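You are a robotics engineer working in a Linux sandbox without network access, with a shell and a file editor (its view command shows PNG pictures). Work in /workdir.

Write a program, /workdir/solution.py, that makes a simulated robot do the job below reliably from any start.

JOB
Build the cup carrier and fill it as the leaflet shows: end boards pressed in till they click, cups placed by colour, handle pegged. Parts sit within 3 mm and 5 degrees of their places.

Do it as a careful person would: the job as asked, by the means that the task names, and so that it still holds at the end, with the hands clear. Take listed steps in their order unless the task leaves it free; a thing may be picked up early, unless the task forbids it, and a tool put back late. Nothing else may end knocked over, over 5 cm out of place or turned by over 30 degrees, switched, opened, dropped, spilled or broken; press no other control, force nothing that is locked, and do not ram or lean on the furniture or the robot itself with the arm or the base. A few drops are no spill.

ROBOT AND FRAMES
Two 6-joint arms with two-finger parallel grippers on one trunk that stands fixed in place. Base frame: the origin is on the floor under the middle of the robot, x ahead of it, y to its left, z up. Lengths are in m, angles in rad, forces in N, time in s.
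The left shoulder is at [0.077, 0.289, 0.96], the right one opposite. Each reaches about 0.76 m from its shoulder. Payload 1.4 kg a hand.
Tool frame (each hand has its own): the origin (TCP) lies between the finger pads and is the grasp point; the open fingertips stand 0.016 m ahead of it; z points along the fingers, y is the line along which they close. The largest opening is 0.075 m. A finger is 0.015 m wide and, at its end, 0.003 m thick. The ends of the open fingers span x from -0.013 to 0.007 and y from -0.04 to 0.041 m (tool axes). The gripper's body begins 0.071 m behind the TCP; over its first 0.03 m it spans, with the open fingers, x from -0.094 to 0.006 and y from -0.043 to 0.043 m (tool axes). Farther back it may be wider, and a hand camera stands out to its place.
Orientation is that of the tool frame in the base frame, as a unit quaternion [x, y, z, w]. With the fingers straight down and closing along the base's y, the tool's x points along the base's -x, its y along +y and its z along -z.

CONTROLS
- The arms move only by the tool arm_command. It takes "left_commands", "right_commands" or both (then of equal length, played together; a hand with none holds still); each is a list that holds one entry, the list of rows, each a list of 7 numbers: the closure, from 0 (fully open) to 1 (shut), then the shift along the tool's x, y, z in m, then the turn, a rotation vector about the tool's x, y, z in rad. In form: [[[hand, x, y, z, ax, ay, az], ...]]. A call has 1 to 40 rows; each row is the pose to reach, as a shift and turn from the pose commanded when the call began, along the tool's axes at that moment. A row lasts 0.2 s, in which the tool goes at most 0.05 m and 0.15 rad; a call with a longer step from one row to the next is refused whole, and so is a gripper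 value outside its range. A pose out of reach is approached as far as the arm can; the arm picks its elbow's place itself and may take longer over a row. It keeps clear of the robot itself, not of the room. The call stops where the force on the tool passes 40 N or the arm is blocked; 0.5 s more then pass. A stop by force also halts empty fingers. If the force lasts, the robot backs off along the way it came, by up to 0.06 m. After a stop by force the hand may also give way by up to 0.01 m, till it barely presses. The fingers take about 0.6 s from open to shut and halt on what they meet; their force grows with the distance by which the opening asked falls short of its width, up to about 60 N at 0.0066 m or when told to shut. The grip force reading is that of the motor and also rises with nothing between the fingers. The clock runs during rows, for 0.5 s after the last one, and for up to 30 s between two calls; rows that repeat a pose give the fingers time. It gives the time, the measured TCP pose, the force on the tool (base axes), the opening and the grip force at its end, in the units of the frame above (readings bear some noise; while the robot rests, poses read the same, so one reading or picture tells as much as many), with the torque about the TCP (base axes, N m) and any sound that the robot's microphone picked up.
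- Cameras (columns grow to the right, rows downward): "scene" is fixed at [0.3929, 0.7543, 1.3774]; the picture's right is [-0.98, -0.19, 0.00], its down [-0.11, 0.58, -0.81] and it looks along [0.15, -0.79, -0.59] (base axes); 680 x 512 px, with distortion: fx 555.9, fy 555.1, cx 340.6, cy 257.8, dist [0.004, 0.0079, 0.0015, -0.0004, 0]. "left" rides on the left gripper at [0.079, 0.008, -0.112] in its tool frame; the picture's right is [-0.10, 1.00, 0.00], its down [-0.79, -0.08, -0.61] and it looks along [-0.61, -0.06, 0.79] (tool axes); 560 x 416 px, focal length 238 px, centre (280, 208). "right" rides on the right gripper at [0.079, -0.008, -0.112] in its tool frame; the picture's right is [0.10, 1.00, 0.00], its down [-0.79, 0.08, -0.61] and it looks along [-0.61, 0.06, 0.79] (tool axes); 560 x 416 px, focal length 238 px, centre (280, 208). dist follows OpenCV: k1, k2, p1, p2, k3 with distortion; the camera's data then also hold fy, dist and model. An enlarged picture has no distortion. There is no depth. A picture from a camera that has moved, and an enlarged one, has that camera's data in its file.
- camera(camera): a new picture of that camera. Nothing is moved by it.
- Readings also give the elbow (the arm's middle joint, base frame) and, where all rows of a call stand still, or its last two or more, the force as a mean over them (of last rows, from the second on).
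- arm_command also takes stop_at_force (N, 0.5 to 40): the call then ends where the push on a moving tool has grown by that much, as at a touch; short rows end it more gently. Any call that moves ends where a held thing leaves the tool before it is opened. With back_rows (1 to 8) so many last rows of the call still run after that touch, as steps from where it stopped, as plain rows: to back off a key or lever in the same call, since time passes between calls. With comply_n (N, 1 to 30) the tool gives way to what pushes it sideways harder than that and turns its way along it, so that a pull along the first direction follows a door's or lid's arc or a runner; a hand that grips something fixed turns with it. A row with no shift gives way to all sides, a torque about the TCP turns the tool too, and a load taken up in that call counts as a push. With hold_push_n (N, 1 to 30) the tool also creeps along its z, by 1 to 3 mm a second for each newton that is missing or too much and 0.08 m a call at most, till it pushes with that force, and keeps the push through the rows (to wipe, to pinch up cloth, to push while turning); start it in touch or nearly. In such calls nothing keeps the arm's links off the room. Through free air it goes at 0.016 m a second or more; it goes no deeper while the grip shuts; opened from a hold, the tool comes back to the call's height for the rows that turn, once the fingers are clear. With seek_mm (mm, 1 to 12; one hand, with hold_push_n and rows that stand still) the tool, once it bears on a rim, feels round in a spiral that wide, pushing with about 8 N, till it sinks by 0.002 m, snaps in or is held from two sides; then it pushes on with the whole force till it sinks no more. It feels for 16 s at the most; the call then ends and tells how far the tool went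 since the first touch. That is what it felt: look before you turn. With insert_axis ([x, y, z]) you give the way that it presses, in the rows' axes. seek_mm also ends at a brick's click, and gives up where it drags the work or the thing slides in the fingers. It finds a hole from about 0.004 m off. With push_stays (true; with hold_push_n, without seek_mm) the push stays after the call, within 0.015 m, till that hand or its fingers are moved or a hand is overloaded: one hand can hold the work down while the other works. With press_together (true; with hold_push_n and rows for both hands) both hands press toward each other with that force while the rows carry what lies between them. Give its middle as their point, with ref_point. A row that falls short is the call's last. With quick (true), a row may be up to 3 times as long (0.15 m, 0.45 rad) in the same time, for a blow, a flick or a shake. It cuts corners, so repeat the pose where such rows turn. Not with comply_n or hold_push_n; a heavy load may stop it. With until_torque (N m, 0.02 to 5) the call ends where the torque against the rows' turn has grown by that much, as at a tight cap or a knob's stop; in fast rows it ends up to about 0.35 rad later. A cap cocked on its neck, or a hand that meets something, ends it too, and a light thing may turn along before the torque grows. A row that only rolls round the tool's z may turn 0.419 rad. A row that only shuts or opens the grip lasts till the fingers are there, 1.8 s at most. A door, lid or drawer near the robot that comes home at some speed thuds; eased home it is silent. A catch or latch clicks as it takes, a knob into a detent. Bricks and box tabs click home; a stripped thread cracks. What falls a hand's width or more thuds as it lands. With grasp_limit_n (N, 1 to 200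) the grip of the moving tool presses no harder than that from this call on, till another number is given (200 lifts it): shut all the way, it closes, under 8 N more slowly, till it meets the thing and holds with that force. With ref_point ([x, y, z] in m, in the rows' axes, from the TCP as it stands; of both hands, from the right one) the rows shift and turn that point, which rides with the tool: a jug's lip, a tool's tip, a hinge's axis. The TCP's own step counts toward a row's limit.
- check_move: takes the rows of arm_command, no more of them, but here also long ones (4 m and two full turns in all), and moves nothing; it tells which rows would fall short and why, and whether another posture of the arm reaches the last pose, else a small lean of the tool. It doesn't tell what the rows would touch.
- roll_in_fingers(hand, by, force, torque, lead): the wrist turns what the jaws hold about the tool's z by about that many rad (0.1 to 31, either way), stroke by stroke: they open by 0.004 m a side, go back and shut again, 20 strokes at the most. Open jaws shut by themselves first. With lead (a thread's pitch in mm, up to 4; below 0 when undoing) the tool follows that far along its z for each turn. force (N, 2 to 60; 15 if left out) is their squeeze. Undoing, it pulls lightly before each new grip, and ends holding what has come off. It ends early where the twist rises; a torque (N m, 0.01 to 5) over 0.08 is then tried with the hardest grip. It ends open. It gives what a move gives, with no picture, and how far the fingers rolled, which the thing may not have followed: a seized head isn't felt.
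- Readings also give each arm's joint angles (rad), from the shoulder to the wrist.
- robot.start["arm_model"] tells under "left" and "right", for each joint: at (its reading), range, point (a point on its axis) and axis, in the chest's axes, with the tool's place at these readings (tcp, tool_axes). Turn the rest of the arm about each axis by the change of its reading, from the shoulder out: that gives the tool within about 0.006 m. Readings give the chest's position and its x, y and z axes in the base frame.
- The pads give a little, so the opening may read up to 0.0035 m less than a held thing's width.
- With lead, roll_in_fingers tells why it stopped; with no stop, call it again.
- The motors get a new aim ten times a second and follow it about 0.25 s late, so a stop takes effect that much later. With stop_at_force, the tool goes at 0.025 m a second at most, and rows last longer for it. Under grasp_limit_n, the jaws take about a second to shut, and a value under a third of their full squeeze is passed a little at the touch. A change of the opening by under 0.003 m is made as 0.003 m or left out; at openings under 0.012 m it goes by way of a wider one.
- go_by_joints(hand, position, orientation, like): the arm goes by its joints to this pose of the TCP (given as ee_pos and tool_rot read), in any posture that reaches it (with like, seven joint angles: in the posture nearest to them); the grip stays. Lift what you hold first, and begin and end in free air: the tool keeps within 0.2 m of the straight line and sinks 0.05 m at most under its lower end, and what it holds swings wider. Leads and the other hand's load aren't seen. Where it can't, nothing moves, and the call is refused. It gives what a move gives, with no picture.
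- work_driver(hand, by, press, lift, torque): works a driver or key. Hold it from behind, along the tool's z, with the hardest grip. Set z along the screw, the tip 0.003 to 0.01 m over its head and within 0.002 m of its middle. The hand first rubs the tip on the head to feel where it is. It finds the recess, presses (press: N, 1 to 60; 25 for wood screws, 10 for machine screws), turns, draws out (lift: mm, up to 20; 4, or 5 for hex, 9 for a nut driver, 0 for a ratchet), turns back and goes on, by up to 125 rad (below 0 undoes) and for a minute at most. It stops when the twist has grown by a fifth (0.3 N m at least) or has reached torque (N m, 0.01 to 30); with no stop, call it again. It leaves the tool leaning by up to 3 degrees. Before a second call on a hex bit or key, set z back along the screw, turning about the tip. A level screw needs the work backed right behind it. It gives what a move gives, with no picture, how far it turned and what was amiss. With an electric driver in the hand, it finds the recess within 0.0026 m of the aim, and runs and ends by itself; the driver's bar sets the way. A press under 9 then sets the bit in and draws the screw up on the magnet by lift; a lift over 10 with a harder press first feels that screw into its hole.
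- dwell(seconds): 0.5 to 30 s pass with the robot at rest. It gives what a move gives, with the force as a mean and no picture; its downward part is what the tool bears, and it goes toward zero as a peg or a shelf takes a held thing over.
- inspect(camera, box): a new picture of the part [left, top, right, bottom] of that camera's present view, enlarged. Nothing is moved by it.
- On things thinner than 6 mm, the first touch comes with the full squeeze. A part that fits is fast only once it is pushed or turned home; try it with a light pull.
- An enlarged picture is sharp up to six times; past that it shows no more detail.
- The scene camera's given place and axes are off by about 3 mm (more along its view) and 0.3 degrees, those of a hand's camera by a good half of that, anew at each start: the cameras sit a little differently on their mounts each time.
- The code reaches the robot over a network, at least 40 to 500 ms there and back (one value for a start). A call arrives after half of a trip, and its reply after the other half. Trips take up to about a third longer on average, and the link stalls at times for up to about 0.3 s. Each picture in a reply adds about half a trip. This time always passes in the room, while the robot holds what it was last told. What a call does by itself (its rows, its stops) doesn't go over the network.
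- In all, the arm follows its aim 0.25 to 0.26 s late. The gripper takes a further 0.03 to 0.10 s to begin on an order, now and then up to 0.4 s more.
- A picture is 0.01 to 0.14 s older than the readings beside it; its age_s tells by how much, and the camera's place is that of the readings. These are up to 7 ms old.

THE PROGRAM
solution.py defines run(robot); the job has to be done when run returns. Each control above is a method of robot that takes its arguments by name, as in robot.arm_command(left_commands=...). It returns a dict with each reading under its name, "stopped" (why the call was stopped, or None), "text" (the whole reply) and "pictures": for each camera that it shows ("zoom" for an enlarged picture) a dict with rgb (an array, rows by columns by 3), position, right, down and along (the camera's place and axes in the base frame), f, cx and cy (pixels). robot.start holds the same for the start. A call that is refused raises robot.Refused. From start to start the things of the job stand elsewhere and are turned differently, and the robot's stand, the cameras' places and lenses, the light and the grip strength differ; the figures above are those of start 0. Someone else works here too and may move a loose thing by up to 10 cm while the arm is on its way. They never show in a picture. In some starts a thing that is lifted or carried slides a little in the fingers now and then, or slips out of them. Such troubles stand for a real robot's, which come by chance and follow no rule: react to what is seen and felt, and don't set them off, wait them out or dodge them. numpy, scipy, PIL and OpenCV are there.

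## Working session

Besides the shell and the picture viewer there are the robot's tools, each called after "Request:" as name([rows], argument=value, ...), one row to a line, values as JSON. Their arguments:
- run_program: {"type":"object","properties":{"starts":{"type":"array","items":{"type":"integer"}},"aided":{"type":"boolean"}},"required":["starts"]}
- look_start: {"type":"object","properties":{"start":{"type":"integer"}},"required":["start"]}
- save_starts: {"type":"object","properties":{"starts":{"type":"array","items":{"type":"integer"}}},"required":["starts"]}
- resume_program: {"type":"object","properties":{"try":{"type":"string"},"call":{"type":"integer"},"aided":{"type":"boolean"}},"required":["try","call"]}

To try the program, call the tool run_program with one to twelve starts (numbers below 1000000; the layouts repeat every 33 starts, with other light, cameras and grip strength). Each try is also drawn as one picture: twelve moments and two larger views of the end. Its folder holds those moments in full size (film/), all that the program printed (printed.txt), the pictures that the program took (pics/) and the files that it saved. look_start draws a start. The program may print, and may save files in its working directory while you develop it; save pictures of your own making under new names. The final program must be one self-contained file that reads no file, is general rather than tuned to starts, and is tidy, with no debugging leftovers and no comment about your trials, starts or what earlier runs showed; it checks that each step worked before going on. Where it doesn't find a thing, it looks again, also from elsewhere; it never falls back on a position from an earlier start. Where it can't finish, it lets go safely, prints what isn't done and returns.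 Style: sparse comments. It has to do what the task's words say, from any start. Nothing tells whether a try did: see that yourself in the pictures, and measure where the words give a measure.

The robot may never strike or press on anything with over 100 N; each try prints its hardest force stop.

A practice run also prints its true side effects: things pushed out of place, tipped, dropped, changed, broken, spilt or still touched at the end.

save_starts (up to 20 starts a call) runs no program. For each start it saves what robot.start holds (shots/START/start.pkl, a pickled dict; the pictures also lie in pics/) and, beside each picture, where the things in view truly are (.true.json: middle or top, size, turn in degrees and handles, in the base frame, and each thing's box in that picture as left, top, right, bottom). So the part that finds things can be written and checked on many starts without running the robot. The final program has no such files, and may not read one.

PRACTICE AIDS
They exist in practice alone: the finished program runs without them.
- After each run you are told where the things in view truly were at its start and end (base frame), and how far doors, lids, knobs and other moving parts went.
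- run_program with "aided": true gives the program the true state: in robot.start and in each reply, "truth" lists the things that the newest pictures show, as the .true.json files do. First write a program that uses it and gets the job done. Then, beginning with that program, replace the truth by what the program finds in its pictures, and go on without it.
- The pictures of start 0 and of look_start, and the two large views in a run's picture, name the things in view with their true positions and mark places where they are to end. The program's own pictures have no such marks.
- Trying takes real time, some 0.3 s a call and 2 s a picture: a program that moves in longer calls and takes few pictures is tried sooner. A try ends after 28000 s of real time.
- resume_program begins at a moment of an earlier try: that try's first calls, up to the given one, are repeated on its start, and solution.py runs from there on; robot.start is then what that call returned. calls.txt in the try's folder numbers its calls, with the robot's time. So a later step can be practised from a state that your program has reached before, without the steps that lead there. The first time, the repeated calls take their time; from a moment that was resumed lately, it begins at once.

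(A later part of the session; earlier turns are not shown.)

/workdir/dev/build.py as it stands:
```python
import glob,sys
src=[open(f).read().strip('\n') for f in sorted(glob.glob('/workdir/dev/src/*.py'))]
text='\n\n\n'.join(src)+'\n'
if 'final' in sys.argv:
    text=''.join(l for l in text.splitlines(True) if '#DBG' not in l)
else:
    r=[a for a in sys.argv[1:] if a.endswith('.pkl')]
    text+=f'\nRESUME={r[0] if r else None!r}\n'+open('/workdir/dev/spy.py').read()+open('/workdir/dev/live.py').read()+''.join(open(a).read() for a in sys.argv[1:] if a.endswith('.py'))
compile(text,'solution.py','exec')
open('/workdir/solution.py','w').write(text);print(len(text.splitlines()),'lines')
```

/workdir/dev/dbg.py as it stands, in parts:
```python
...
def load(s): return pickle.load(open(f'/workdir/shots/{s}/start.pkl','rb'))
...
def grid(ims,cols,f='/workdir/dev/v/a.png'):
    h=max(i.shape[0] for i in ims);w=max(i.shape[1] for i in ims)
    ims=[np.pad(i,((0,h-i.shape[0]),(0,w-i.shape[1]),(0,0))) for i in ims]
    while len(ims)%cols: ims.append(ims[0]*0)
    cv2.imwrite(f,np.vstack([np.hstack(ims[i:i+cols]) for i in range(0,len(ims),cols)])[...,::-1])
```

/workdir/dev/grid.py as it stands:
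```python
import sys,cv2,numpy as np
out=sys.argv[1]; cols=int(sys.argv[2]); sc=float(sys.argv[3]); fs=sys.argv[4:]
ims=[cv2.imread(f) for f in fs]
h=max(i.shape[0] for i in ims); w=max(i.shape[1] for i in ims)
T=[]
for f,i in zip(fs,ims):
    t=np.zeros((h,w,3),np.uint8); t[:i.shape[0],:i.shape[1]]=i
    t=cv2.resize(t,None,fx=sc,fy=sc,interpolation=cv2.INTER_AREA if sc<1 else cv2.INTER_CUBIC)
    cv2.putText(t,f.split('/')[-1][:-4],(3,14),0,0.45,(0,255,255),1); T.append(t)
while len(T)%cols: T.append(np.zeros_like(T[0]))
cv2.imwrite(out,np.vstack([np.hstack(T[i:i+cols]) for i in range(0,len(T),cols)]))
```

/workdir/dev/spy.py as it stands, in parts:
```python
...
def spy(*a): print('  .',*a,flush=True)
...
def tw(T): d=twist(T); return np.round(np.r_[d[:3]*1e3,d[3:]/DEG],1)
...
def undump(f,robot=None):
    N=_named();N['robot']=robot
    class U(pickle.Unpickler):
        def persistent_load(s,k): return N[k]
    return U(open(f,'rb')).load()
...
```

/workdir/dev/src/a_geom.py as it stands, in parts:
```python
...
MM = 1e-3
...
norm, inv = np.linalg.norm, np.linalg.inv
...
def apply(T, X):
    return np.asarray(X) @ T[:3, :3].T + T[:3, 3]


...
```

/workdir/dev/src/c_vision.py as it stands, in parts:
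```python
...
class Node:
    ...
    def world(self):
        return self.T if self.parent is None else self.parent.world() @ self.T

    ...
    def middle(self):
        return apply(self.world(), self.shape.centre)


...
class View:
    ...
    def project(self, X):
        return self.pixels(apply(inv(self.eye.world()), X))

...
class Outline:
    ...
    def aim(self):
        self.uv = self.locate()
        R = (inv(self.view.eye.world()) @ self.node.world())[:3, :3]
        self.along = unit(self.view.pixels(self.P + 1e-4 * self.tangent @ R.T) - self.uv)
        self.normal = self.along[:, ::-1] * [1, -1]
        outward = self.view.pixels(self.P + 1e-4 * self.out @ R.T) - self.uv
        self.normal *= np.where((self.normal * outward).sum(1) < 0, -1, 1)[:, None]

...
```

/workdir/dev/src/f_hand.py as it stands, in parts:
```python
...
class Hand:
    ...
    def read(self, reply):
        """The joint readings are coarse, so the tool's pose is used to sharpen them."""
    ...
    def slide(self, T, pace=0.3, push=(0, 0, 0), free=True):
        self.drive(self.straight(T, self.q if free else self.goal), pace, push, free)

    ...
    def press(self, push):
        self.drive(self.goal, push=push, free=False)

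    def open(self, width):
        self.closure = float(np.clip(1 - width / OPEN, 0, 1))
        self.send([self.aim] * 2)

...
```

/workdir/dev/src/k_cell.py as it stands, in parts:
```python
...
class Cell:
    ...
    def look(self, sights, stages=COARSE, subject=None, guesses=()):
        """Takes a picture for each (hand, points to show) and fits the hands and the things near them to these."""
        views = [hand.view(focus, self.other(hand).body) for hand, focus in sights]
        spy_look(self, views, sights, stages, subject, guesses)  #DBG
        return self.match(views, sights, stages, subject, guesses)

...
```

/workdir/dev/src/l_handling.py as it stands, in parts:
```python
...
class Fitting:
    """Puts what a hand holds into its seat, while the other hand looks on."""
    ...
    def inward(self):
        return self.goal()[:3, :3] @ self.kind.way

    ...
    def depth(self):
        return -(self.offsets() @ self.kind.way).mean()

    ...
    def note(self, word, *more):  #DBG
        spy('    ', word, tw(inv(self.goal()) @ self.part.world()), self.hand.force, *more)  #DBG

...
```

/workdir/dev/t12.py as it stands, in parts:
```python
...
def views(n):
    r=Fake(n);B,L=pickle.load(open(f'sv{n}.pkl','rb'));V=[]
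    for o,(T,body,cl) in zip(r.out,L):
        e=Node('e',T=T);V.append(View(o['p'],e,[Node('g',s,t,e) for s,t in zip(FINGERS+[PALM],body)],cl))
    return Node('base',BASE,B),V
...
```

```bash
cd /workdir; cut -c1-230 runs/020_start14/log.txt | grep -v "look \[" | head -210
```

```text
288 0s checkpoint
288 0s PLAN blue cup right True 2.4 [ -2.2   0.   72.    0.  180.    0. ] 0.029329439759802362 0.012928406063446975 [ 0.7725  0.6879  1.5442  0.8987  1.5279 -1.5355]
291 443s travel right [0, 1, 0]
297 454s at [ 0.2  0.6 -1.2  0.1  0.3  0.1]
298 456s shut 0.048 [ 1.1 -0.5  2.   0.2  0.2 -0. ]
299 458s travel right [1, 2, 4]
303 474s watch (2.242159458950412, 624) [-0.0629 -0.2813 -0.083 ]
303 474s travel left [0, 1, 0]
306 481s      seen [ 8.3 -2.8 65.6  0.1 -0.4 -0.3] [-0.7  0.2  0.4] [-0.5 -0.5 -1.8 -0.2 -0.6  0.1]
309 483s      seen [ 0.4 -1.1 48.7  0.1  0.4  0.1] [-0.2  0.   0.3] [-0.4 -0.5 -1.9 -0.5  0.   0. ]
310 485s      in [ 0.8 -0.5 37.6  0.1 -0.3 -0. ] [-0.4  0.2 -1. ]
313 487s      seen [ 0.7  0.   4.3  0.2 -0.6  0.2] [ 0.1  0.3 -0.2] [ 0.2 -0.5 -2.9 -0.5 -0.2 -0.1]
314 489s      again [-0.3  0.4 -0.1  0.1 -0.1  0.1] [-0.6 -0.2  0.6]
316 489s      seen [ 0.1 -0.1  0.2 -0.4 -0.3  0. ] [-0.6 -0.2  0.6] [ 0.2 -0.5 -2.9 -0.2 -0.2  0.1]
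321 494s      seen [ 0.7 -0.6  0.  -0.1 -0.1 -0. ] [0.1 0.1 0. ] [0. 0. 0. 0. 0. 0.]
321 494s SITS blue cup 0.0009484914982607795
321 494s checkpoint
321 494s PLAN green cup right True 2.5 [ -2.2   0.   72.    0.  180.    0. ] 0.02850752746651326 0.013589746828215454 [0.8703 0.6981 1.5327 0.9    1.5312 1.7059]
322 502s travel right [3, 2, 0]
330 520s at [-0.   0.5 -0.2  0.  -0.   0.1]
331 523s shut 0.0475 [ 0.2 -0.2  1.  -0.1  0.1  0.1]
332 525s travel right [2, 2, 3]
335 534s watch (2.210741236670465, 228) [-0.1709 -0.2176 -0.116 ]
335 534s travel left [0, 1, 0]
338 537s      seen [10.4 -3.  63.1 -0.1 -1.1 -0.2] [-0.3 -0.2  0. ] [ 0.1 -0.4 -0.  -0.  -0.8 -0. ]
341 539s      seen [ 2.6  2.3 49.1  0.2 -0.2  0.1] [ 0.9  0.5 -0.1] [ 0.1 -0.4 -0.  -0.1 -0.6 -0. ]
342 541s      again [ 1.   0.2 46.5 -0.  -0.3 -0. ] [ 1.6  1.9 -0.6]
343 542s      in [ 1.4  0.3 37.3 -0.1 -0.3 -0.1] [ 0.   0.2 -0.1]
346 545s      seen [-1.1 -1.   4.  -0.6  0.7 -0.2] [ 0.2 -1.  -0.3] [ 0.5 -0.5 -0.7  0.2 -0.1 -0. ]
347 546s      again [ 0.7 -1.   0.7 -0.5  0.1 -0.1] [ 2.2  1.5 -2.2]
348 547s      again [-0.3 -1.   2.1 -0.3  0.   0.1] [ 0.9  1.6 -1.1]
349 548s      again [ 0.4  0.2  1.3 -0.1  0.2 -0.1] [1.2 0.6 0.2]
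351 548s      seen [-0.8  0.7  2.5 -0.1  0.2  0. ] [1.2 0.6 0.2] [ 0.5 -0.5 -0.7  0.1 -0.  -0. ]
354 550s      seen [-0.5 -2.   0.9 -0.3  0.3 -0. ] [ 0.6  0.  -1.2] [ 0.6 -0.5 -0.7  0.1  0.   0. ]
355 551s      again [ 0.3 -0.7  3.4  0.  -0.4  0.1] [-0.3  0.4 -1.2]
356 552s      again [-0.1  2.5  3.3  0.6 -0.1 -0. ] [ 0.2  0.4 -0.7]
357 553s      again [-0.1  1.7  1.1  0.3 -0.1 -0.1] [-0.7 -1.3  0.2]
358 554s      again [ 0.3  0.8  1.   0.1 -0.2 -0.1] [ 0.8  0.4 -0.6]
360 554s      seen [ 1.9  0.5  0.4 -0.1 -0.2 -0.2] [ 0.8  0.4 -0.6] [ 0.5 -0.5 -0.6  0.1 -0.1  0. ]
363 556s      seen [ 0.4 -1.7  1.5 -0.5  0.2 -0.1] [ 0.7  0.8 -2.2] [ 0.5 -0.5 -0.7  0.1 -0.   0. ]
364 557s      again [ 1.   1.2  3.9  0.2 -0.2 -0.1] [ 1.6  1.2 -1.4]
365 558s      again [ 2.1 -1.2  2.3 -0.2 -0.1 -0.2] [ 1.6  1.  -1.1]
366 559s      again [ 0.9  1.7  3.2  0.4 -0.2 -0.1] [-1.3 -1.  -0.9]
367 560s      again [ 0.9  1.3  2.4  0.2 -0.  -0.2] [-0.6  0.2 -0.4]
368 561s      again [ 0.4  0.4  1.4  0.2 -0.1 -0.1] [ 0.8  0.7 -1.2]
370 561s      seen [ 0.3 -0.9  0.1 -0.  -0.2 -0. ] [ 0.8  0.7 -1.2] [ 0.4 -0.5 -0.5  0.1 -0.2  0. ]
375 566s      seen [ 0.8 -0.2 -0.1 -0.2 -0.2  0. ] [-0.1 -0.7 -0.5] [0. 0. 0. 0. 0. 0.]
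375 566s SITS green cup 0.0008244082714477122
375 566s checkpoint
375 566s PLAN green cup right True 4.8 [ -3.2   0.   73.    0.  168.    0. ] 0.03 0.005052209228324907 [ 0.7035  0.9283  1.0882  1.0293  1.3476 -1.0703]
376 573s travel right [0, 1, 0]
383 583s at [-2.2  0.1 -0.8 -0.1 -0.1 -0. ]
384 585s shut 0.0478 [-1.3  0.3 -0.1 -0.   0.  -0.1]
386 594s travel right [1, 2, 4]
389 606s watch (3.0142827763162012, 240) [-0.0974 -0.3197 -0.1588]
389 606s travel left [0, 1, 0]
392 613s      seen [ 2.2  4.2 61.4  0.2  1.3  0.5] [ 1.3  1.7 -1. ] [ 1.9 -0.3  0.7 -0.   0.2  0.1]
395 615s      seen [ 0.9 -1.5 48.6 -0.6 -0.   0.1] [ 0.9  1.  -0.6] [ 1.8 -0.3  1.  -0.   0.4  0. ]
396 617s      again [ 1.2 -0.6 49.7 -0.2 -0.2 -0. ] [-1.3 -0.9 -1.2]
397 618s      in [ 1.7 -0.4 38.2 -0.1 -0.1  0.1] [0.  0.7 0.1]
398 622s      shaken [-0.2  3.9 30.   1.   0.1 -0.1] [ 2.5  0.9 -0.1]
401 624s      seen [-0.9  0.6  1.2  0.2  0.5 -0.6] [ 1.5  2.2 -0.2] [ 2.5 -0.3 -0.3 -0.1  0.8 -0. ]
402 625s      again [-0.4  0.8 -0.2  0.1 -0.2  0.1] [ 3.7  2.  -1.4]
404 625s      seen [-0.8  0.4  0.4 -0.2  0.   0.2] [ 3.7  2.  -1.4] [ 2.1 -0.4  0.4  0.   1.  -0. ]
409 630s      seen [ 0.7  0.4 -0.2 -0.   0.2  0. ] [-0.5 -0.4 -0.5] [0. 0. 0. 0. 0. 0.]
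409 630s SITS green cup 0.0010692488723196697
409 630s checkpoint
409 630s PLAN blue cup right True 5.0 [ -3.2   0.   73.    0.  168.    0. ] 0.03 0.005052209228324954 [0.9404 0.942  1.0557 1.0467 1.7225 1.2431]
410 635s travel right [1, 2, 2]
417 649s at [-0.5  0.3 -1.7 -0.1 -0.2  0.4]
418 651s shut 0.0477 [ 0.1 -0.7 -0.4 -0.1 -0.1 -0.1]
420 660s travel right [3, 2, 3]
423 669s watch (2.7446831003041665, 489) [-0.1336 -0.2555 -0.083 ]
423 669s travel left [0, 1, 0]
426 676s      seen [ 8.1 -5.6 57.9 -0.4 -0.2 -0.1] [ 1.3  1.3 -0.9] [ 0.8 -0.4  0.8 -0.  -0.2  0.1]
429 678s      seen [ 0.6  0.  48.  -0.1  0.   0.2] [ 0.9  0.8 -0.8] [ 0.8 -0.4  0.6 -0.1 -0.3  0.1]
430 680s      in [ 0.5 -0.  38.5 -0.1  0.   0.2] [-0.3 -0.1 -0.9]
431 683s      shaken [-1.4 -3.6 28.6 -0.9  0.5  0. ] [-0.4 -1.9 -0.7]
434 685s      seen [-0.6  0.4  3.6  0.   0.3  0.4] [ 1.8  2.1 -0.9] [ 1.  -0.4  0.3  0.  -0.   0. ]
435 686s      again [ 0.2 -0.4  0.2 -0.1  0.   0.1] [ 1.2  0.9 -0.5]
437 686s      seen [-0.4 -0.4  0.5 -0.1  0.1 -0.2] [ 1.2  0.9 -0.5] [ 0.8 -0.4  0.5 -0.  -0.1  0. ]
442 691s      seen [ 0.3  0.  -0.5  0.2  0.1 -0. ] [ 0.8 -0.1  0. ] [0. 0. 0. 0. 0. 0.]
442 691s SITS blue cup 0.0006996056987256002
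442 691s checkpoint
442 691s PLAN white cup left True 1.6 [ -3.2   0.   73.    0.  168.    0. ] 0.03 0.013543032302707127 [0.7881 0.5909 1.6776 0.6841 1.6094 0.255 ]
444 703s travel left [0, 2, 5]
452 719s at [-1.1 -0.3 -0.8 -0.1 -0.2 -0.1]
453 721s shut 0.0478 [ 1.1 -0.2  3.5 -0.1  0.1 -0.1]
454 723s travel left [0, 2, 2]
456 729s watch (2.369844795979467, 2118) [ 0.0392  0.2739 -0.116 ]
456 729s travel right [0, 1, 0]
459 737s      seen [-3.3 -2.3 65.7 -0.1 -0.1  0.4] [ 0.5 -0.3  0.9] [-0.6 -1.3 -3.6 -0.  -0.7  0.1]
462 739s      seen [-1.9  0.5 49.  -0.   0.4 -0.2] [-0.7 -0.2  0.8] [-0.5 -1.3 -3.8 -0.  -0.8  0.1]
463 740s      again [-0.9 -1.  47.3 -0.   0.1 -0.2] [-1.  -0.1 -0.5]
464 742s      in [ 0.7 -0.3 37.8 -0.  -0.  -0. ] [-0.6 -0.2  0.1]
467 744s      seen [ 0.7 -0.3  2.4  0.1 -0.3  0.3] [-1.4  0.9  0. ] [-0.7 -1.4 -3.4 -0.1 -0.9  0. ]
468 746s      again [-0.1  0.1  0.8  0.  -0.  -0.1] [-0.6  0.5 -0.7]
470 746s      seen [ 0.2 -0.4  1.1  0.1 -0.  -0.1] [-0.6  0.5 -0.7] [-0.7 -1.4 -3.4 -0.1 -0.8  0. ]
475 751s      seen [-1.5 -0.1  0.3  0.   0.2  0. ] [-0.9  1.1 -0.6] [0. 0. 0. 0. 0. 0.]
475 751s SITS white cup 0.0015208866027726644
475 751s checkpoint
475 751s PLAN white cup right True 2.5 [ -3.2   0.   73.    0.  168.    0. ] 0.03 0.008553455419519003 [ 0.8234  0.8959  1.1481  0.9232  1.3803 -0.6883]
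477 759s travel right [0, 1, 0]
479 766s UPSET the white cup is not where it was
479 766s checkpoint
480 766s again white cup 1 0.37 [ 0.5715 -0.0934  0.766 ]
482 771s again white cup 2 0.8 [ 0.5267 -0.1041  0.766 ]
482 771s PLAN white cup right True 2.5 [ -3.2   0.   73.    0.  168.    0. ] 0.03 0.008553455419519133 [ 0.8248  0.8975  1.1468  0.9246  1.3843 -0.6882]
483 774s travel right [0, 1, 0]
488 782s at [-0.5 -1.8 -0.1  0.2  0.1  0.2]
489 785s shut 0.0482 [ 2.1 -1.5  4.   0.2  0.5  0. ]
490 787s travel right [0, 2, 5]
492 797s watch (2.9306394081630094, 735) [-0.0043 -0.3362 -0.1545]
492 797s travel left [0, 1, 0]
495 802s      seen [ 1.7  2.6 64.1  1.5  0.2  0.5] [2.1 1.7 0.6] [-2.8 -0.4 -3.8 -1.2 -0.7  0.3]
498 805s      seen [-2.2  0.3 45.8  0.2  0.4 -0. ] [ 3.6  2.9 -1.2] [-2.4 -0.5 -4.6 -1.  -0.5  0.2]
499 806s      again [ 0.1 -0.8 45.9 -0.1 -0.   0.1] [ 2.   1.8 -1. ]
500 808s      in [-1.  -1.5 38.3 -0.3 -0.1 -0. ] [ 0.1 -0.2 -0.6]
501 811s      shaken [-4.   4.3 30.7  0.8  0.8 -0.1] [-1.  -0.1  0.1]
504 813s      seen [ 2.4 -0.3  4.4 -0.3 -0.5 -0.1] [ 1.2 -0.5 -0.5] [-3.1 -0.5 -3.4 -0.8 -1.2  0.2]
505 814s      again [ 0.5 -0.1  3.7 -0.1 -0.3 -0.1] [-0.9 -1.  -0.7]
506 815s      again [ 1.8  0.1  3.3 -0.1 -0.4 -0. ] [-1.6 -2.5 -0.7]
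507 816s      again [-0.3  0.4  0.1  0.1 -0.  -0.2] [-1.5 -0.7 -0.7]
509 816s      seen [-0.2 -0.2  0.7  0.   0.1 -0.2] [-1.5 -0.7 -0.7] [-3.1 -0.5 -3.4 -0.7 -1.2  0.1]
514 822s      seen [ 0.1 -0.1 -0.1  0.   0.2 -0. ] [ 1.4  1.2 -0.9] [0. 0. 0. 0. 0. 0.]
514 822s SITS white cup 0.00043496731555857615
514 822s checkpoint
514 822s drag 50.0 10.2 (array([366.9,  31.8, 730. ,   0. ,  -0. , 134.4]), array([380. ,  40. , 730. ,  -0. ,   0. ,  74.4]), 'end board', 'right')
515 826s travel right [0, 2, 2]
521 835s at [-0.9  1.6 -2.5 -0.1 -0.2 -0.2]
522 837s shut 0.0074 [-1.1  1.  -1.3  0.1 -0.3 -0.1]
524 851s dragged [-1.9 -2.4  1.3 -0.  -0.5 -4.1] [2.5 0.7 3.1]
525 853s dragged [ 1.4 -0.7  1.1  0.7 -0.5 -1.2] [-1.8 -2.5  2.4]
530 859s checkpoint
530 859s PLAN handle bar right True 6.2 [-117.7    0.    10.7    0.   138.     0. ] 0.022499999312471042 0.006043656681897337 [ 0.4892  0.1323  2.2518  0.2122  1.0062 -0.6663]
531 861s travel right [1, 2, 0]
537 872s at [ 0.9  2.8 -0.1 -0.4  0.   0.6]
538 874s shut 0.0133 [ 2.2  2.6  0.8 -0.6  0.1  0.3]
539 876s travel right [0, 1, 0]
540 880s watch (3.9583827254932036, 314) [ 0.1341 -0.2146 -0.2699]
540 880s travel left [0, 1, 0]
543 885s      seen [-242.6   -2.1    1.5   -0.3    0.4   -0.5] [ 1.5 -0.3 -0.7] [-1.9 -0.4 -2.1  0.4 -0.1  0. ]
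543 885s watch (3.2050288964842277, 2295) [ 0.1342 -0.215  -0.2726]
546 889s      seen [-225.6   -0.9    0.7    0.1    0.8   -0.1] [ 0.5 -1.1  0.6] [-1.7 -0.4 -2.5  0.4 -0.  -0. ]
547 890s      in [-218.4    0.6   -1.1    0.3    0.5   -0.2] [ 0.2 -4.6  1. ]
548 893s      shaken [-217.4    0.2   -2.     0.2    0.8   -0.2] [-0.3 -2.6  0. ]
551 895s      seen [-225.5    0.8   -1.9    0.1    0.3    0.6] [-1.4  1.5 -0.5] [-1.8 -0.4 -2.3 -0.1 -0.7 -0.3]
552 896s      again [-224.9   -0.8   -1.4   -0.3    0.4    0. ] [-0.8 -0.7 -0.7]
553 897s      again [-224.4    0.8   -0.6    0.1    0.1    0.1] [-0.8  0.4 -0.4]
554 899s      in [-214.2    0.2    0.1   -0.1    0.2    0.1] [ 1.3 -2.4 -0.2]
554 899s watch (1.5039856500079427, 1278) [ 0.2044 -0.0391 -0.1386]
554 899s travel left [2, 2, 5]
560 920s      seen [-41.5   0.9  -0.1  -0.4  -0.6  -0.3] [-0.9 -1.1  0.4] [-1.5 -0.3 -2.6  0.4 -0.6 -0.7]
561 922s      again [-39.4   1.2  -0.4   0.2  -0.1   0.1] [-1.  -0.1 -0.1]
562 923s      again [-38.3   0.4  -0.7   0.5   0.1   0.1] [-2.1 -1.9  0.4]
563 924s      in [-30.4   0.7  -0.8   0.2   0.2   0.1] [-1.5 -1.  -0.5]
564 928s      shaken [-25.2   0.9   0.8  -0.2   0.1   0.4] [-0.6  0.4 -0.8]
565 930s      down [-0.5  0.7  0.2  0.1 -0.1  0.2] [-0.5 -0.6 -0.7]
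567 930s      seen [-0.5  0.1 -0.6 -0.2  0.2 -0.3] [-0.5 -0.6 -0.7] [-1.4 -0.3 -2.9  0.6 -0.5 -0.6]
572 935s      seen [-0.4  0.  -0.7 -1.7  0.1 -0.1] [ 1.5  0.7 -0.7] [0. 0. 0. 0. 0. 0.]
572 935s SITS handle bar 0.0012642745135956603
572 935s checkpoint
572 935s PLAN peg right True 5.9 [-10.    0.   24.7   0.  122.    0. ] 0.02059914686712694 0.008093661041688068 [ 0.3978  0.0368  2.4348 -0.1026  0.7781 -0.6147]
573 940s travel right [0, 1, 0]
579 955s at [ 1.2  0.2 -0.9 -0.3  0.2 -0.2]
580 957s shut 0.0126 [ 1.6 -1.2  0.8  0.2  0.4  0.1]
581 960s travel right [1, 2, 1]
585 974s watch (1.7294198476581255, 1215) [ 0.1243 -0.1351 -0.1697]
585 974s travel left [0, 1, 0]
588 977s      seen [-5.3 -2.5 44.1  0.4 -0.2  0. ] [0.7 0.2 1.1] [-2.2 -0.1  0.5  0.1  0.3 -0.2]
591 980s      seen [-0.3 -1.2 30.4  0.2 -0.2 -0.1] [-0.9 -0.9  0.7] [-1.6 -0.1  0.1  0.2  0.1 -0.3]
592 981s      in [ 0.9 -0.8 21.2 -0.2 -0.3  0. ] [0.3 0.5 1.9]
593 984s      shaken [ 0.6  1.2 18.3 -0.  -0.3  0.2] [0.9 0.  1.9]
594 986s      down [ 8.7 -1.2 15.7 -0.9 -2.9  1.1] [-1.7 -2.   6.1]
596 990s      pressed [ 8.1 -0.9 11.8 -1.1 -2.9  1.3] [-0.7 -0.7  5.4]
599 992s      seen [ 4.6  0.1 15.9 -0.9  0.1  1.4] [-1.5 -0.7  2.8] [-2.8 -0.2 -2.3 -0.1  3.7  0.1]
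600 994s      down [ 8.1 -0.1 16.1 -0.8 -2.9  1.4] [-2.2 -4.3  7.8]
602 998s      pressed [ 7.  -0.1 13.8 -0.9 -3.   1.4] [-2.4 -2.3 10.3]
605 1000s      seen [ 3.4  0.1 14.7 -0.8  9.1  1. ] [-1.3 -1.5  5.4] [-4.9 -0.3 -0.5 -0.2 16.1  0.4]
606 1006s      down [ 6.  -0.2 14.5 -1.7 -2.8  1.8] [-1.   0.6  5.5]
608 1011s      pressed [ 5.1  0.3 11.6 -2.4 -2.7  1.6] [-2.  -0.7 10.8]
611 1013s      seen [ 3.4  0.9 14.2 -2.7  8.3  1.5] [-0.1  0.4  3.8] [-7.1 -0.3 -0.7 -0.3 27.1  0.3]
612 1018s      down [ 4.7  1.6 13.9 -3.1 -2.1  2.1] [-0.6  0.5  4.6]
614 1023s      pressed [ 2.7  2.   8.7 -2.8 -1.8  1.2] [-0.5  0.5 11. ]
617 1025s      seen [ 1.8  0.7 11.4 -2.4  4.8  1.5] [0.2 0.  2. ] [-8.5 -0.5  0.1 -0.3 33.8  0.5]
618 1030s UPSET the peg does not go in
618 1030s checkpoint
618 1030s PLAN peg right True 4.0 [-10.    0.   24.7   0.  122.    0. ] None 0.006827084241729032 [ 0.8773  0.5229  1.8393 -0.2515  1.3654 -0.0931]
619 1035s travel right [2, 2, 3]
621 1040s UPSET the right hand was held up on its way
621 1040s checkpoint
621 1040s PLAN peg right True 4.0 [-10.    0.   24.7   0.  122.    0. ] None 0.006827084241729138 [ 0.8808  0.5259  1.8354 -0.2498  1.3721 -0.0911]
621 1040s travel right [2, 2, 3]
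624 1050s    reply right stops so far: 1 | stopped in row 12 (right hand): the arm was blocked (hand on something outside); the commanded pose is now the measured one
624 1050s UPSET the right arm was stopped: stopped in row 12 (right hand): the arm was blocked (hand on something outside); the commanded pose is now the measured one
624 1050s checkpoint
624 1050s PLAN peg right True 4.0 [-10.    0.   24.7   0.  122.    0. ] None 0.006827084241729184 [ 0.8829  0.5278  1.833  -0.2488  1.3761 -0.0898]
624 1050s travel right [1, 2, 3]
625 1053s    reply right stops so far: 1
626 1054s    reply right stops so far: 1
627 1057s    reply right stops so far: 1
628 1060s    reply right stops so far: 1
628 1060s UPSET the right hand was held up on its way
628 1060s checkpoint
628 1060s PLAN peg right True 4.0 [-10.    0.   24.7   0.  122.    0. ] None 0.006827084241729082 [ 0.8841  0.5289  1.8316 -0.2482  1.3785 -0.0891]
628 1060s travel right [0, 2, 3]
629 1062s    reply right stops so far: 1
630 1065s    reply right stops so far: 1
631 1066s watch (1.6786011535849203, 1269) [ 0.1953 -0.1161 -0.1044]
631 1066s travel left [0, 1, 0]
```

View /workdir/runs/020_start14/film.png

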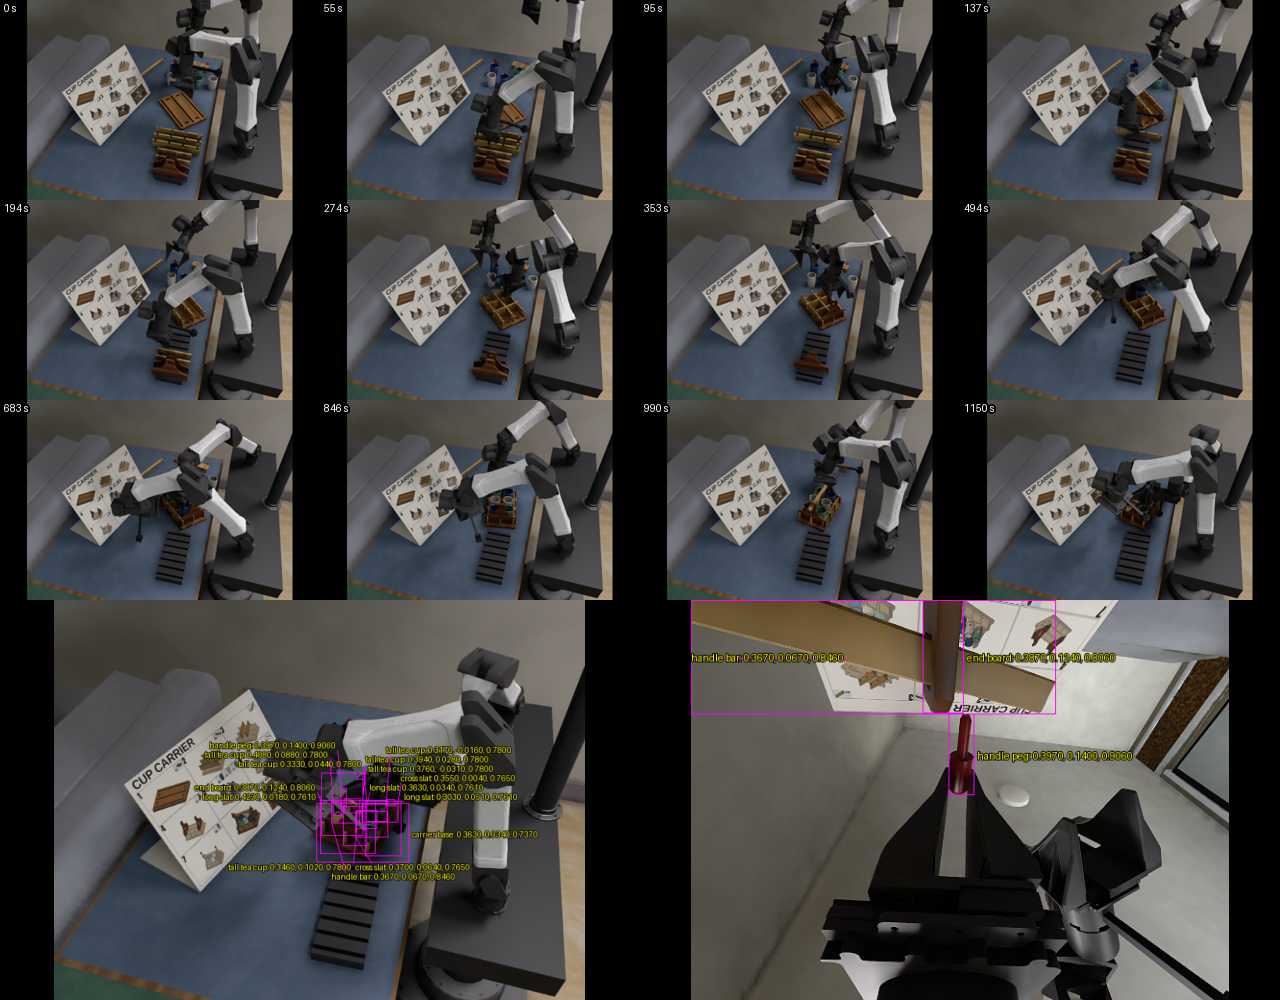

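```bash
cd /workdir/dev; python grid.py v/a.png 1 1.1 ../runs/020_start14/look0591.jpg ../runs/020_start14/look0599.jpg ../runs/020_start14/look0605.jpg; grep "look \[" ../runs/020_start14/log.txt | tail -22 | head -14 | cut -c1-200
```

```text
551 895s look [4.0, 2.0] [0.83, 0.84] 11 [-0.  -0.3 -0.4  0.1  0.1 -0.1] [-0.3 -0.3 -0.9  0.  -0.1  0.1] [0.86]
560 920s look [4.0, 2.0] [0.78, 0.8] 23 [ 2.8 -0.7  0.6 -0.  -0.2  0.1] [ 1.8  1.1  1.7  0.1  0.1 -0.1] [0.84]
567 930s look [4.0, 2.0] [0.81, 0.81] 15 [0.  0.  0.3 0.2 0.2 0. ] [ 0.4 -0.1  0.5 -0.2  0.2 -0. ] [0.84]
572 935s look [4.0, 2.0] [0.8, 0.8] 17 [-1.2  0.4 -0.1  0.  -0.1 -0.1] [ 0.2 -0.4  0.2  0.1 -0.   0. ] [0.85]
576 951s look [1.7] [0.82] 5 [-0.8  2.9  3.3  0.   0.2  0.1] [0.84]
578 953s look [4.0] [0.87] 5 [-0.3  0.   0.4  0.   0.9  0. ] [0.86]
588 977s look [2.2, 4.0] [0.79, 0.86] 11 [ 2.8 -0.  -1.4  0.  -0.2  0.1] [-0.9  1.   0.3 -0.2 -0.1 -0.1] [0.81]
591 980s look [2.5, 4.0] [0.79, 0.85] 12 [-0.7 -0.7 -0.1  0.   0.   0.1] [ 0.4 -0.3  0.1 -0.  -0.1  0. ] [0.77]
599 992s look [3.0, 4.0] [0.75, 0.81] 10 [-1.3  0.2 -0.4  0.1 -0.4  0. ] [-0.3 -0.6 -0.7 -0.1  0.  -0. ] [0.6]
605 1000s look [2.8, 4.0] [0.78, 0.84] 8 [-0.1 -0.   0.3  0.1 -0.   0.1] [ 0.  -0.5  0.2 -0.  -0.1 -0.1] [0.55, 0.5, 0.73, 0.4, 0.65, 0.36, 0.52]
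611 1013s look [2.9, 4.0] [0.8, 0.83] 6 [-0.4  0.8  1.3  0.1  0.1 -0.3] [-0.3 -1.2 -0.4 -0.   0.1 -0.1] [0.52, 0.56, 0.72, 0.49, 0.7, 0.39, 0.52]
617 1025s look [3.0, 4.0] [0.79, 0.84] 7 [-0.3  0.2  0.3 -0.1 -0.  -0.1] [-0.1 -0.6  0.  -0.1 -0.   0.1] [0.52, 0.53, 0.71, 0.51, 0.59, 0.39, 0.52]
634 1070s look [1.8, 3.2] [0.47, 0.41] 25 [-1.  -1.   3.2 -0.   0.1 -0.3] [-0.4  0.5 -2.   0.1  0.2 -0.2] [0.47, 0.65, 0.7, 0.44, 0.5, 0.42, 0.41]
641 1088s look [1.8, 3.5] [0.53, 0.54] 22 [ 0.8  1.4 -0.5  0.2  0.1 -0. ] [-1.8  0.5 -1.3 -0.6  0.1  0. ] [0.78]
```

View /workdir/dev/v/a.png

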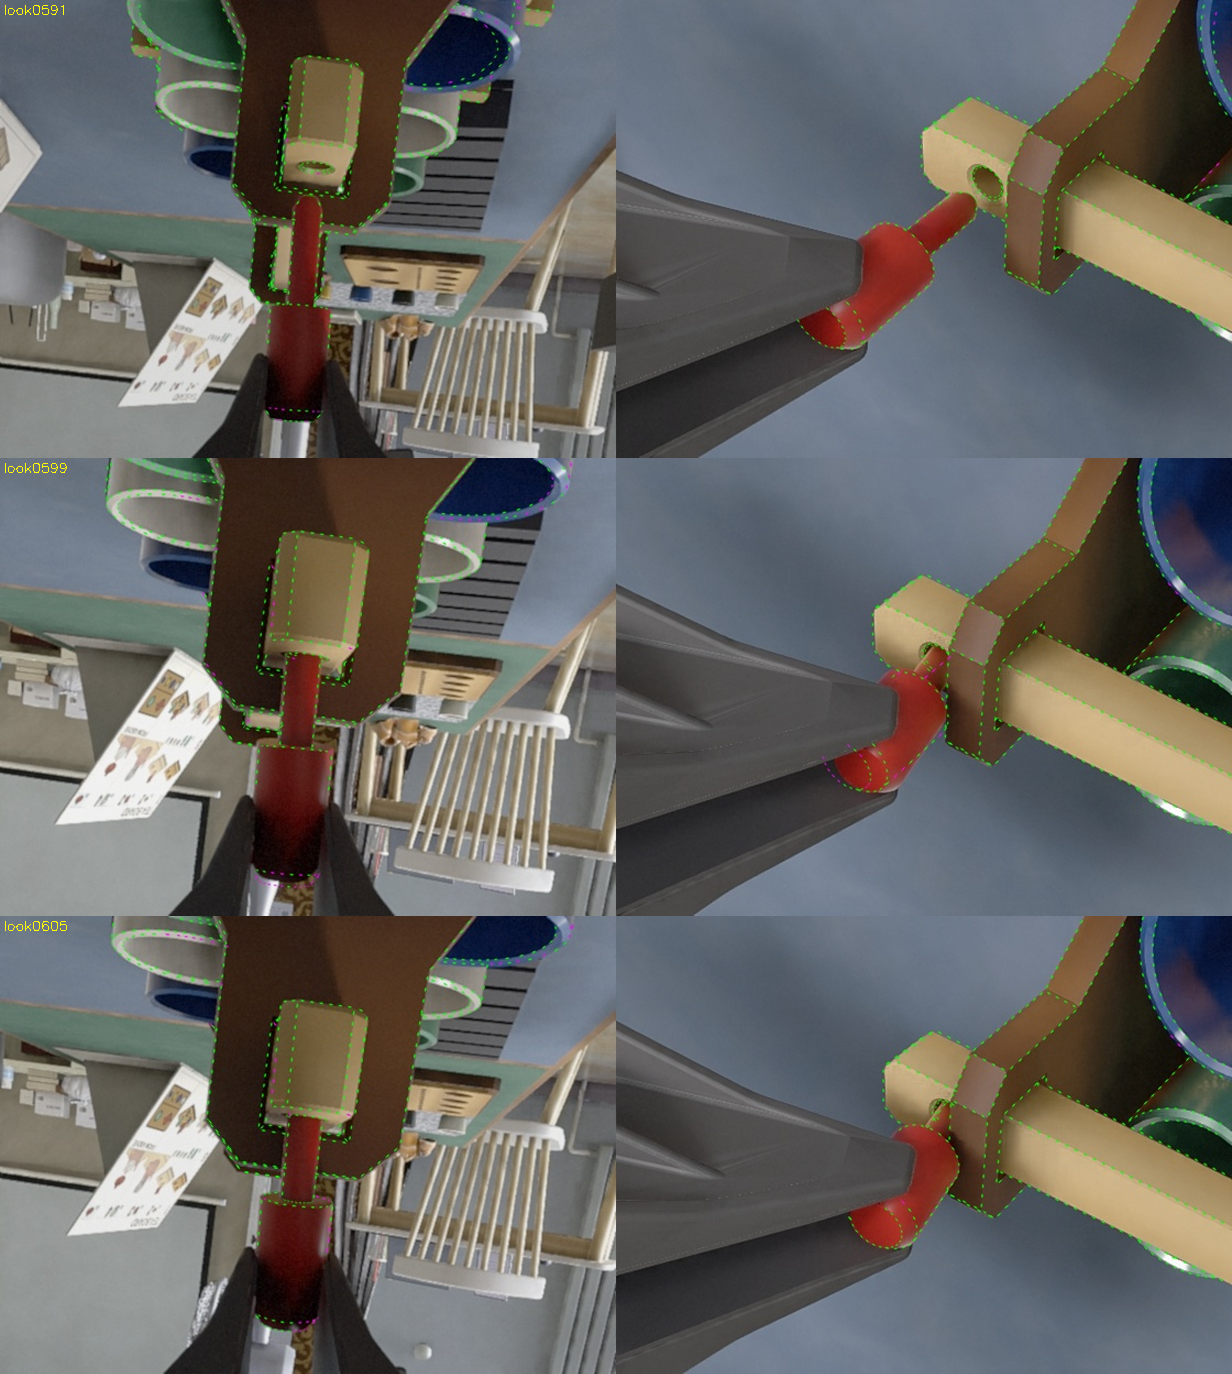

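```bash
cd /workdir/dev; cat > t43.py <<'E'
exec(open('dbg.py').read())
ims=[]
for n in (591,599,605,617):
    job,views,*_=undump(f'../runs/020_start14/look{n:04d}.pkl')
    for v in views:
        c=v.project(apply(job.bar.world(),[[-.107,0,.012],[.107,0,.012]]));p=v.project(job.hands[1].load.middle());c=c[np.argmin(norm(c-p,axis=1))].astype(int)
        r=70 if v is views[1] else 90
        im=cv2.getRectSubPix(v.rgb,(2*r,2*r),tuple(map(float,c)))
        ims.append(cv2.resize((255*(im/255)**.6).astype(np.uint8),(480,480),interpolation=cv2.INTER_CUBIC))
grid(ims[::2]+ims[1::2],4)
E
python t43.py
```

```text
(no output)
```

View /workdir/dev/v/a.png

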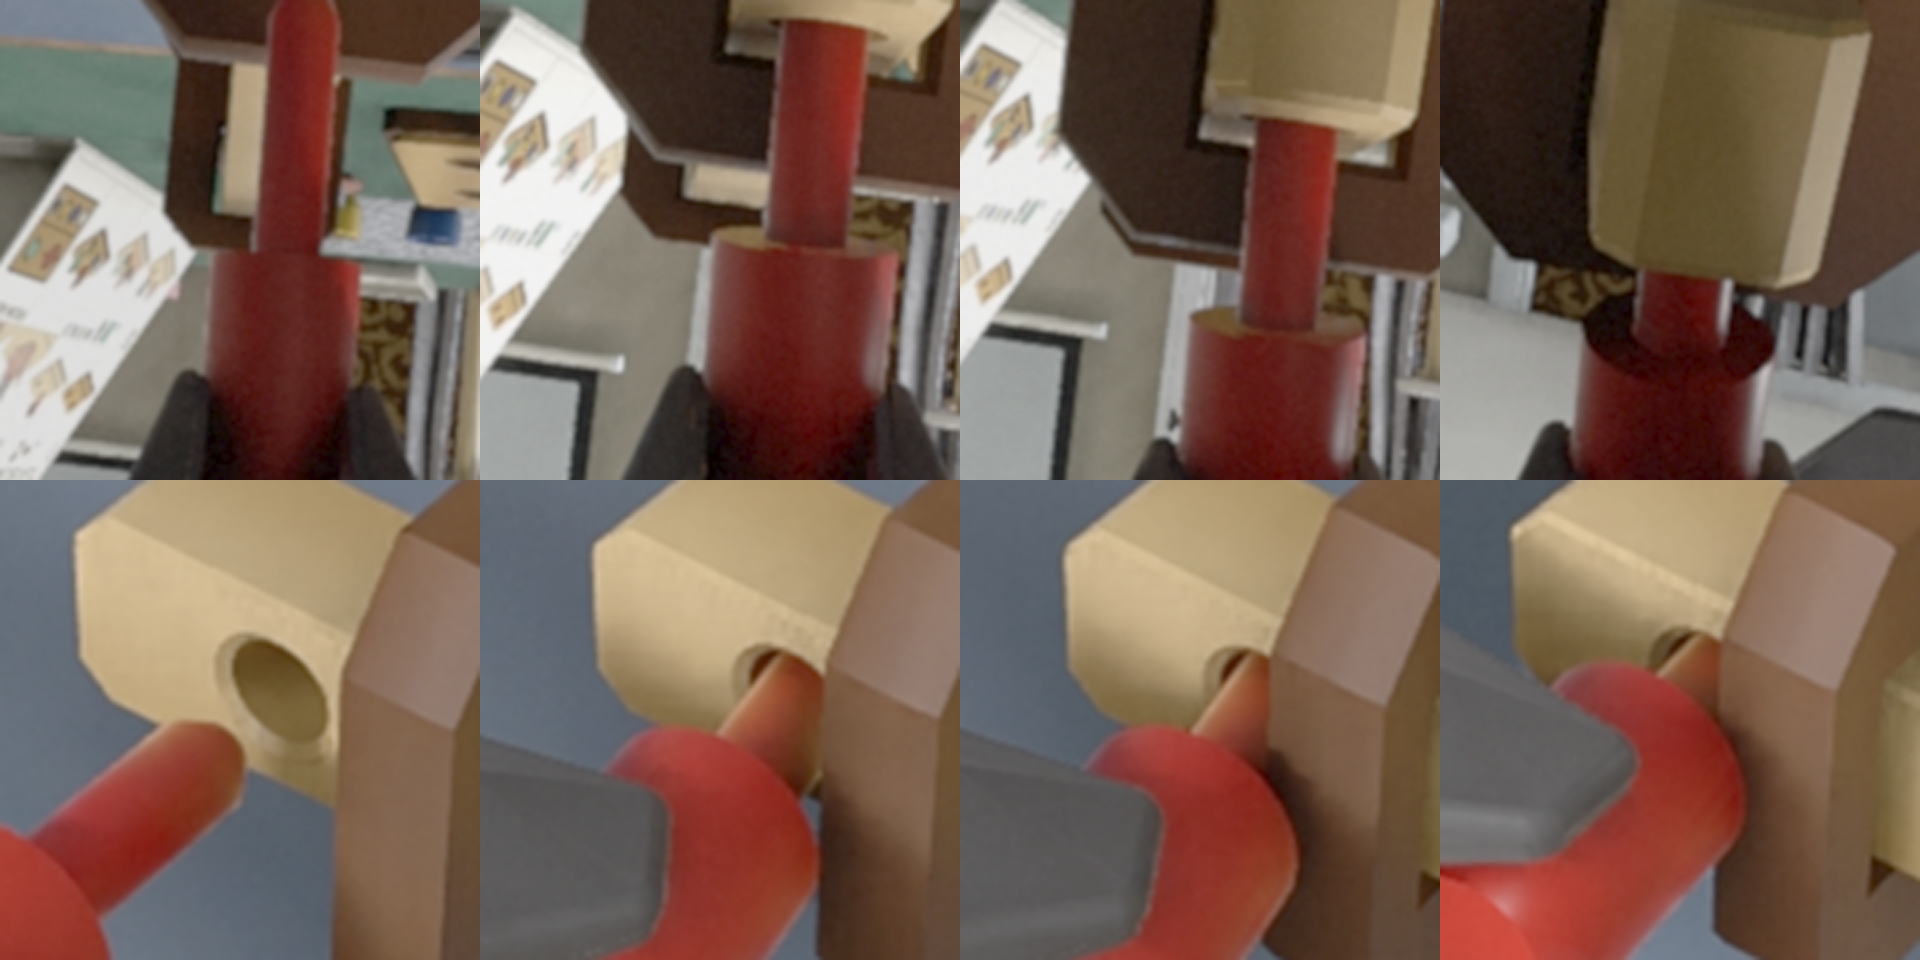

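```bash
cd /workdir/dev; head -3 ../runs/020_start14/calls.txt; tail -3 ../runs/020_start14/calls.txt; tail -30 ../runs/020_start14/log.txt | grep -v "look \[" | cut -c1-150 | head -5; ls ../runs/020_start14/ck*
cat > exp20.py <<'E'

def _home(self, attempt):
    hand=self.hand;push=0;k=0
    while push<=26 and k<40:
        k+=1;before=self.depth()
        hand.slide(self.aim(max(before-3*MM,0)),0.15,push*self.inward(),free=False)
        self.note('step',push)
        if before-self.depth()<1.2*MM: push+=2
        if k%4==0: self.look();spy('bar',tw(self.cell.bar.parent.T))
        if self.depth()<0.5*MM and push>6: break
    hand.press(np.zeros(3));self.look();spy('bar',tw(self.cell.bar.parent.T))
    return True
Fitting.home=_home
E
python build.py /workdir/runs/020_start14/ck0572.pkl exp20.py
```

```text
1 1.5 s go_by_joints
2 3.0 s go_by_joints
3 4.5 s go_by_joints
686 1145.4 s arm_command
687 1148.4 s arm_command
688 1150.4 s arm_command
677 1136s      shaken [-0.6  3.2 20.2  1.3 -0.4  0.9] [-1.  -1.1  2.8]
678 1137s    reply right stops so far: 1
680 1137s      seen [-0.2 -0.3 28.7 -0.2 -0.4  0.3] [ 0.4  1.5 -1.1] [-1.3 -0.2  2.7  0.  -0.7  0.2]
681 1139s    reply right stops so far: 1
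681 1139s      in [-0.   2.8 24.5  0.6 -0.2  0.4] [-0.3 -0.8  2. ]
../runs/020_start14/ck0288.pkl
../runs/020_start14/ck0321.pkl
../runs/020_start14/ck0375.pkl
../runs/020_start14/ck0409.pkl
../runs/020_start14/ck0442.pkl
../runs/020_start14/ck0475.pkl
../runs/020_start14/ck0479.pkl
../runs/020_start14/ck0514.pkl
../runs/020_start14/ck0530.pkl
../runs/020_start14/ck0572.pkl
../runs/020_start14/ck0618.pkl
../runs/020_start14/ck0621.pkl
../runs/020_start14/ck0624.pkl
../runs/020_start14/ck0628.pkl
../runs/020_start14/ck0634.pkl
../runs/020_start14/ck0688.pkl
2023 lines
```

Request:
resume_program(try="020_start14", call=572)

```text
start 14: the program ran to its end; ended at 1082 s after 86 calls; force stops 0; side effects: none; picture: runs/021_start14/film.png
truly, at the start (base frame, m): carrier base middle [0.365, 0.032, 0.737], turned -45.0 degrees; long slat middle [0.336, 0.288, 0.761], turned 3.0 degrees; long slat middle [0.338, 0.252, 0.761], turned 3.0 degrees; long slat middle [0.339, 0.216, 0.761], turned 3.0 degrees; cross slat middle [0.332, 0.36, 0.757], turned -87.0 degrees; cross slat middle [0.334, 0.324, 0.757], turned -87.0 degrees; tall tea cup middle [0.317, -0.166, 0.766], turned -15.0 degrees; tall tea cup middle [0.33, -0.239, 0.766], turned -92.0 degrees; tall tea cup middle [0.238, -0.181, 0.766], turned 62.0 degrees; tall tea cup middle [0.465, -0.147, 0.766], turned 2.0 degrees; tall tea cup middle [0.395, -0.157, 0.766], turned -13.0 degrees; tall tea cup middle [0.471, -0.237, 0.766], turned 4.0 degrees; handle bar middle [0.623, -0.246, 0.738], turned 68.0 degrees; handle peg middle [0.297, -0.383, 0.737], turned -13.0 degrees; handle peg middle [0.485, -0.362, 0.737], turned 43.0 degrees; end board middle [0.329, 0.432, 0.805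], turned -87.0 degrees
truly, at the end (base frame, m): carrier base middle [0.372, 0.044, 0.737], turned -103.0 degrees; long slat middle [0.311, 0.058, 0.761], turned -102.0 degrees; long slat middle [0.372, 0.044, 0.761], turned -102.0 degrees; long slat middle [0.432, 0.031, 0.761], turned -102.0 degrees; cross slat middle [0.365, 0.014, 0.765], turned 77.0 degrees; cross slat middle [0.378, 0.075, 0.765], turned -102.0 degrees; tall tea cup middle [0.388, -0.02, 0.78], turned 16.0 degrees; tall tea cup middle [0.352, 0.111, 0.78], turned -148.0 degrees; tall tea cup middle [0.342, 0.052, 0.78], turned 48.0 degrees; tall tea cup middle [0.404, 0.039, 0.78], turned 24.0 degrees; tall tea cup middle [0.415, 0.1, 0.78], turned -101.0 degrees; tall tea cup middle [0.328, -0.008, 0.78], turned 111.0 degrees; handle bar middle [0.372, 0.045, 0.857], turned 77.0 degrees; handle peg middle [0.348, -0.058, 0.866], turned 178.0 degrees; handle peg middle [0.395, 0.15, 0.866], turned 91.0 degrees; end board middle [0.392, 0.135, 0.806], turned 77.0 degrees
```

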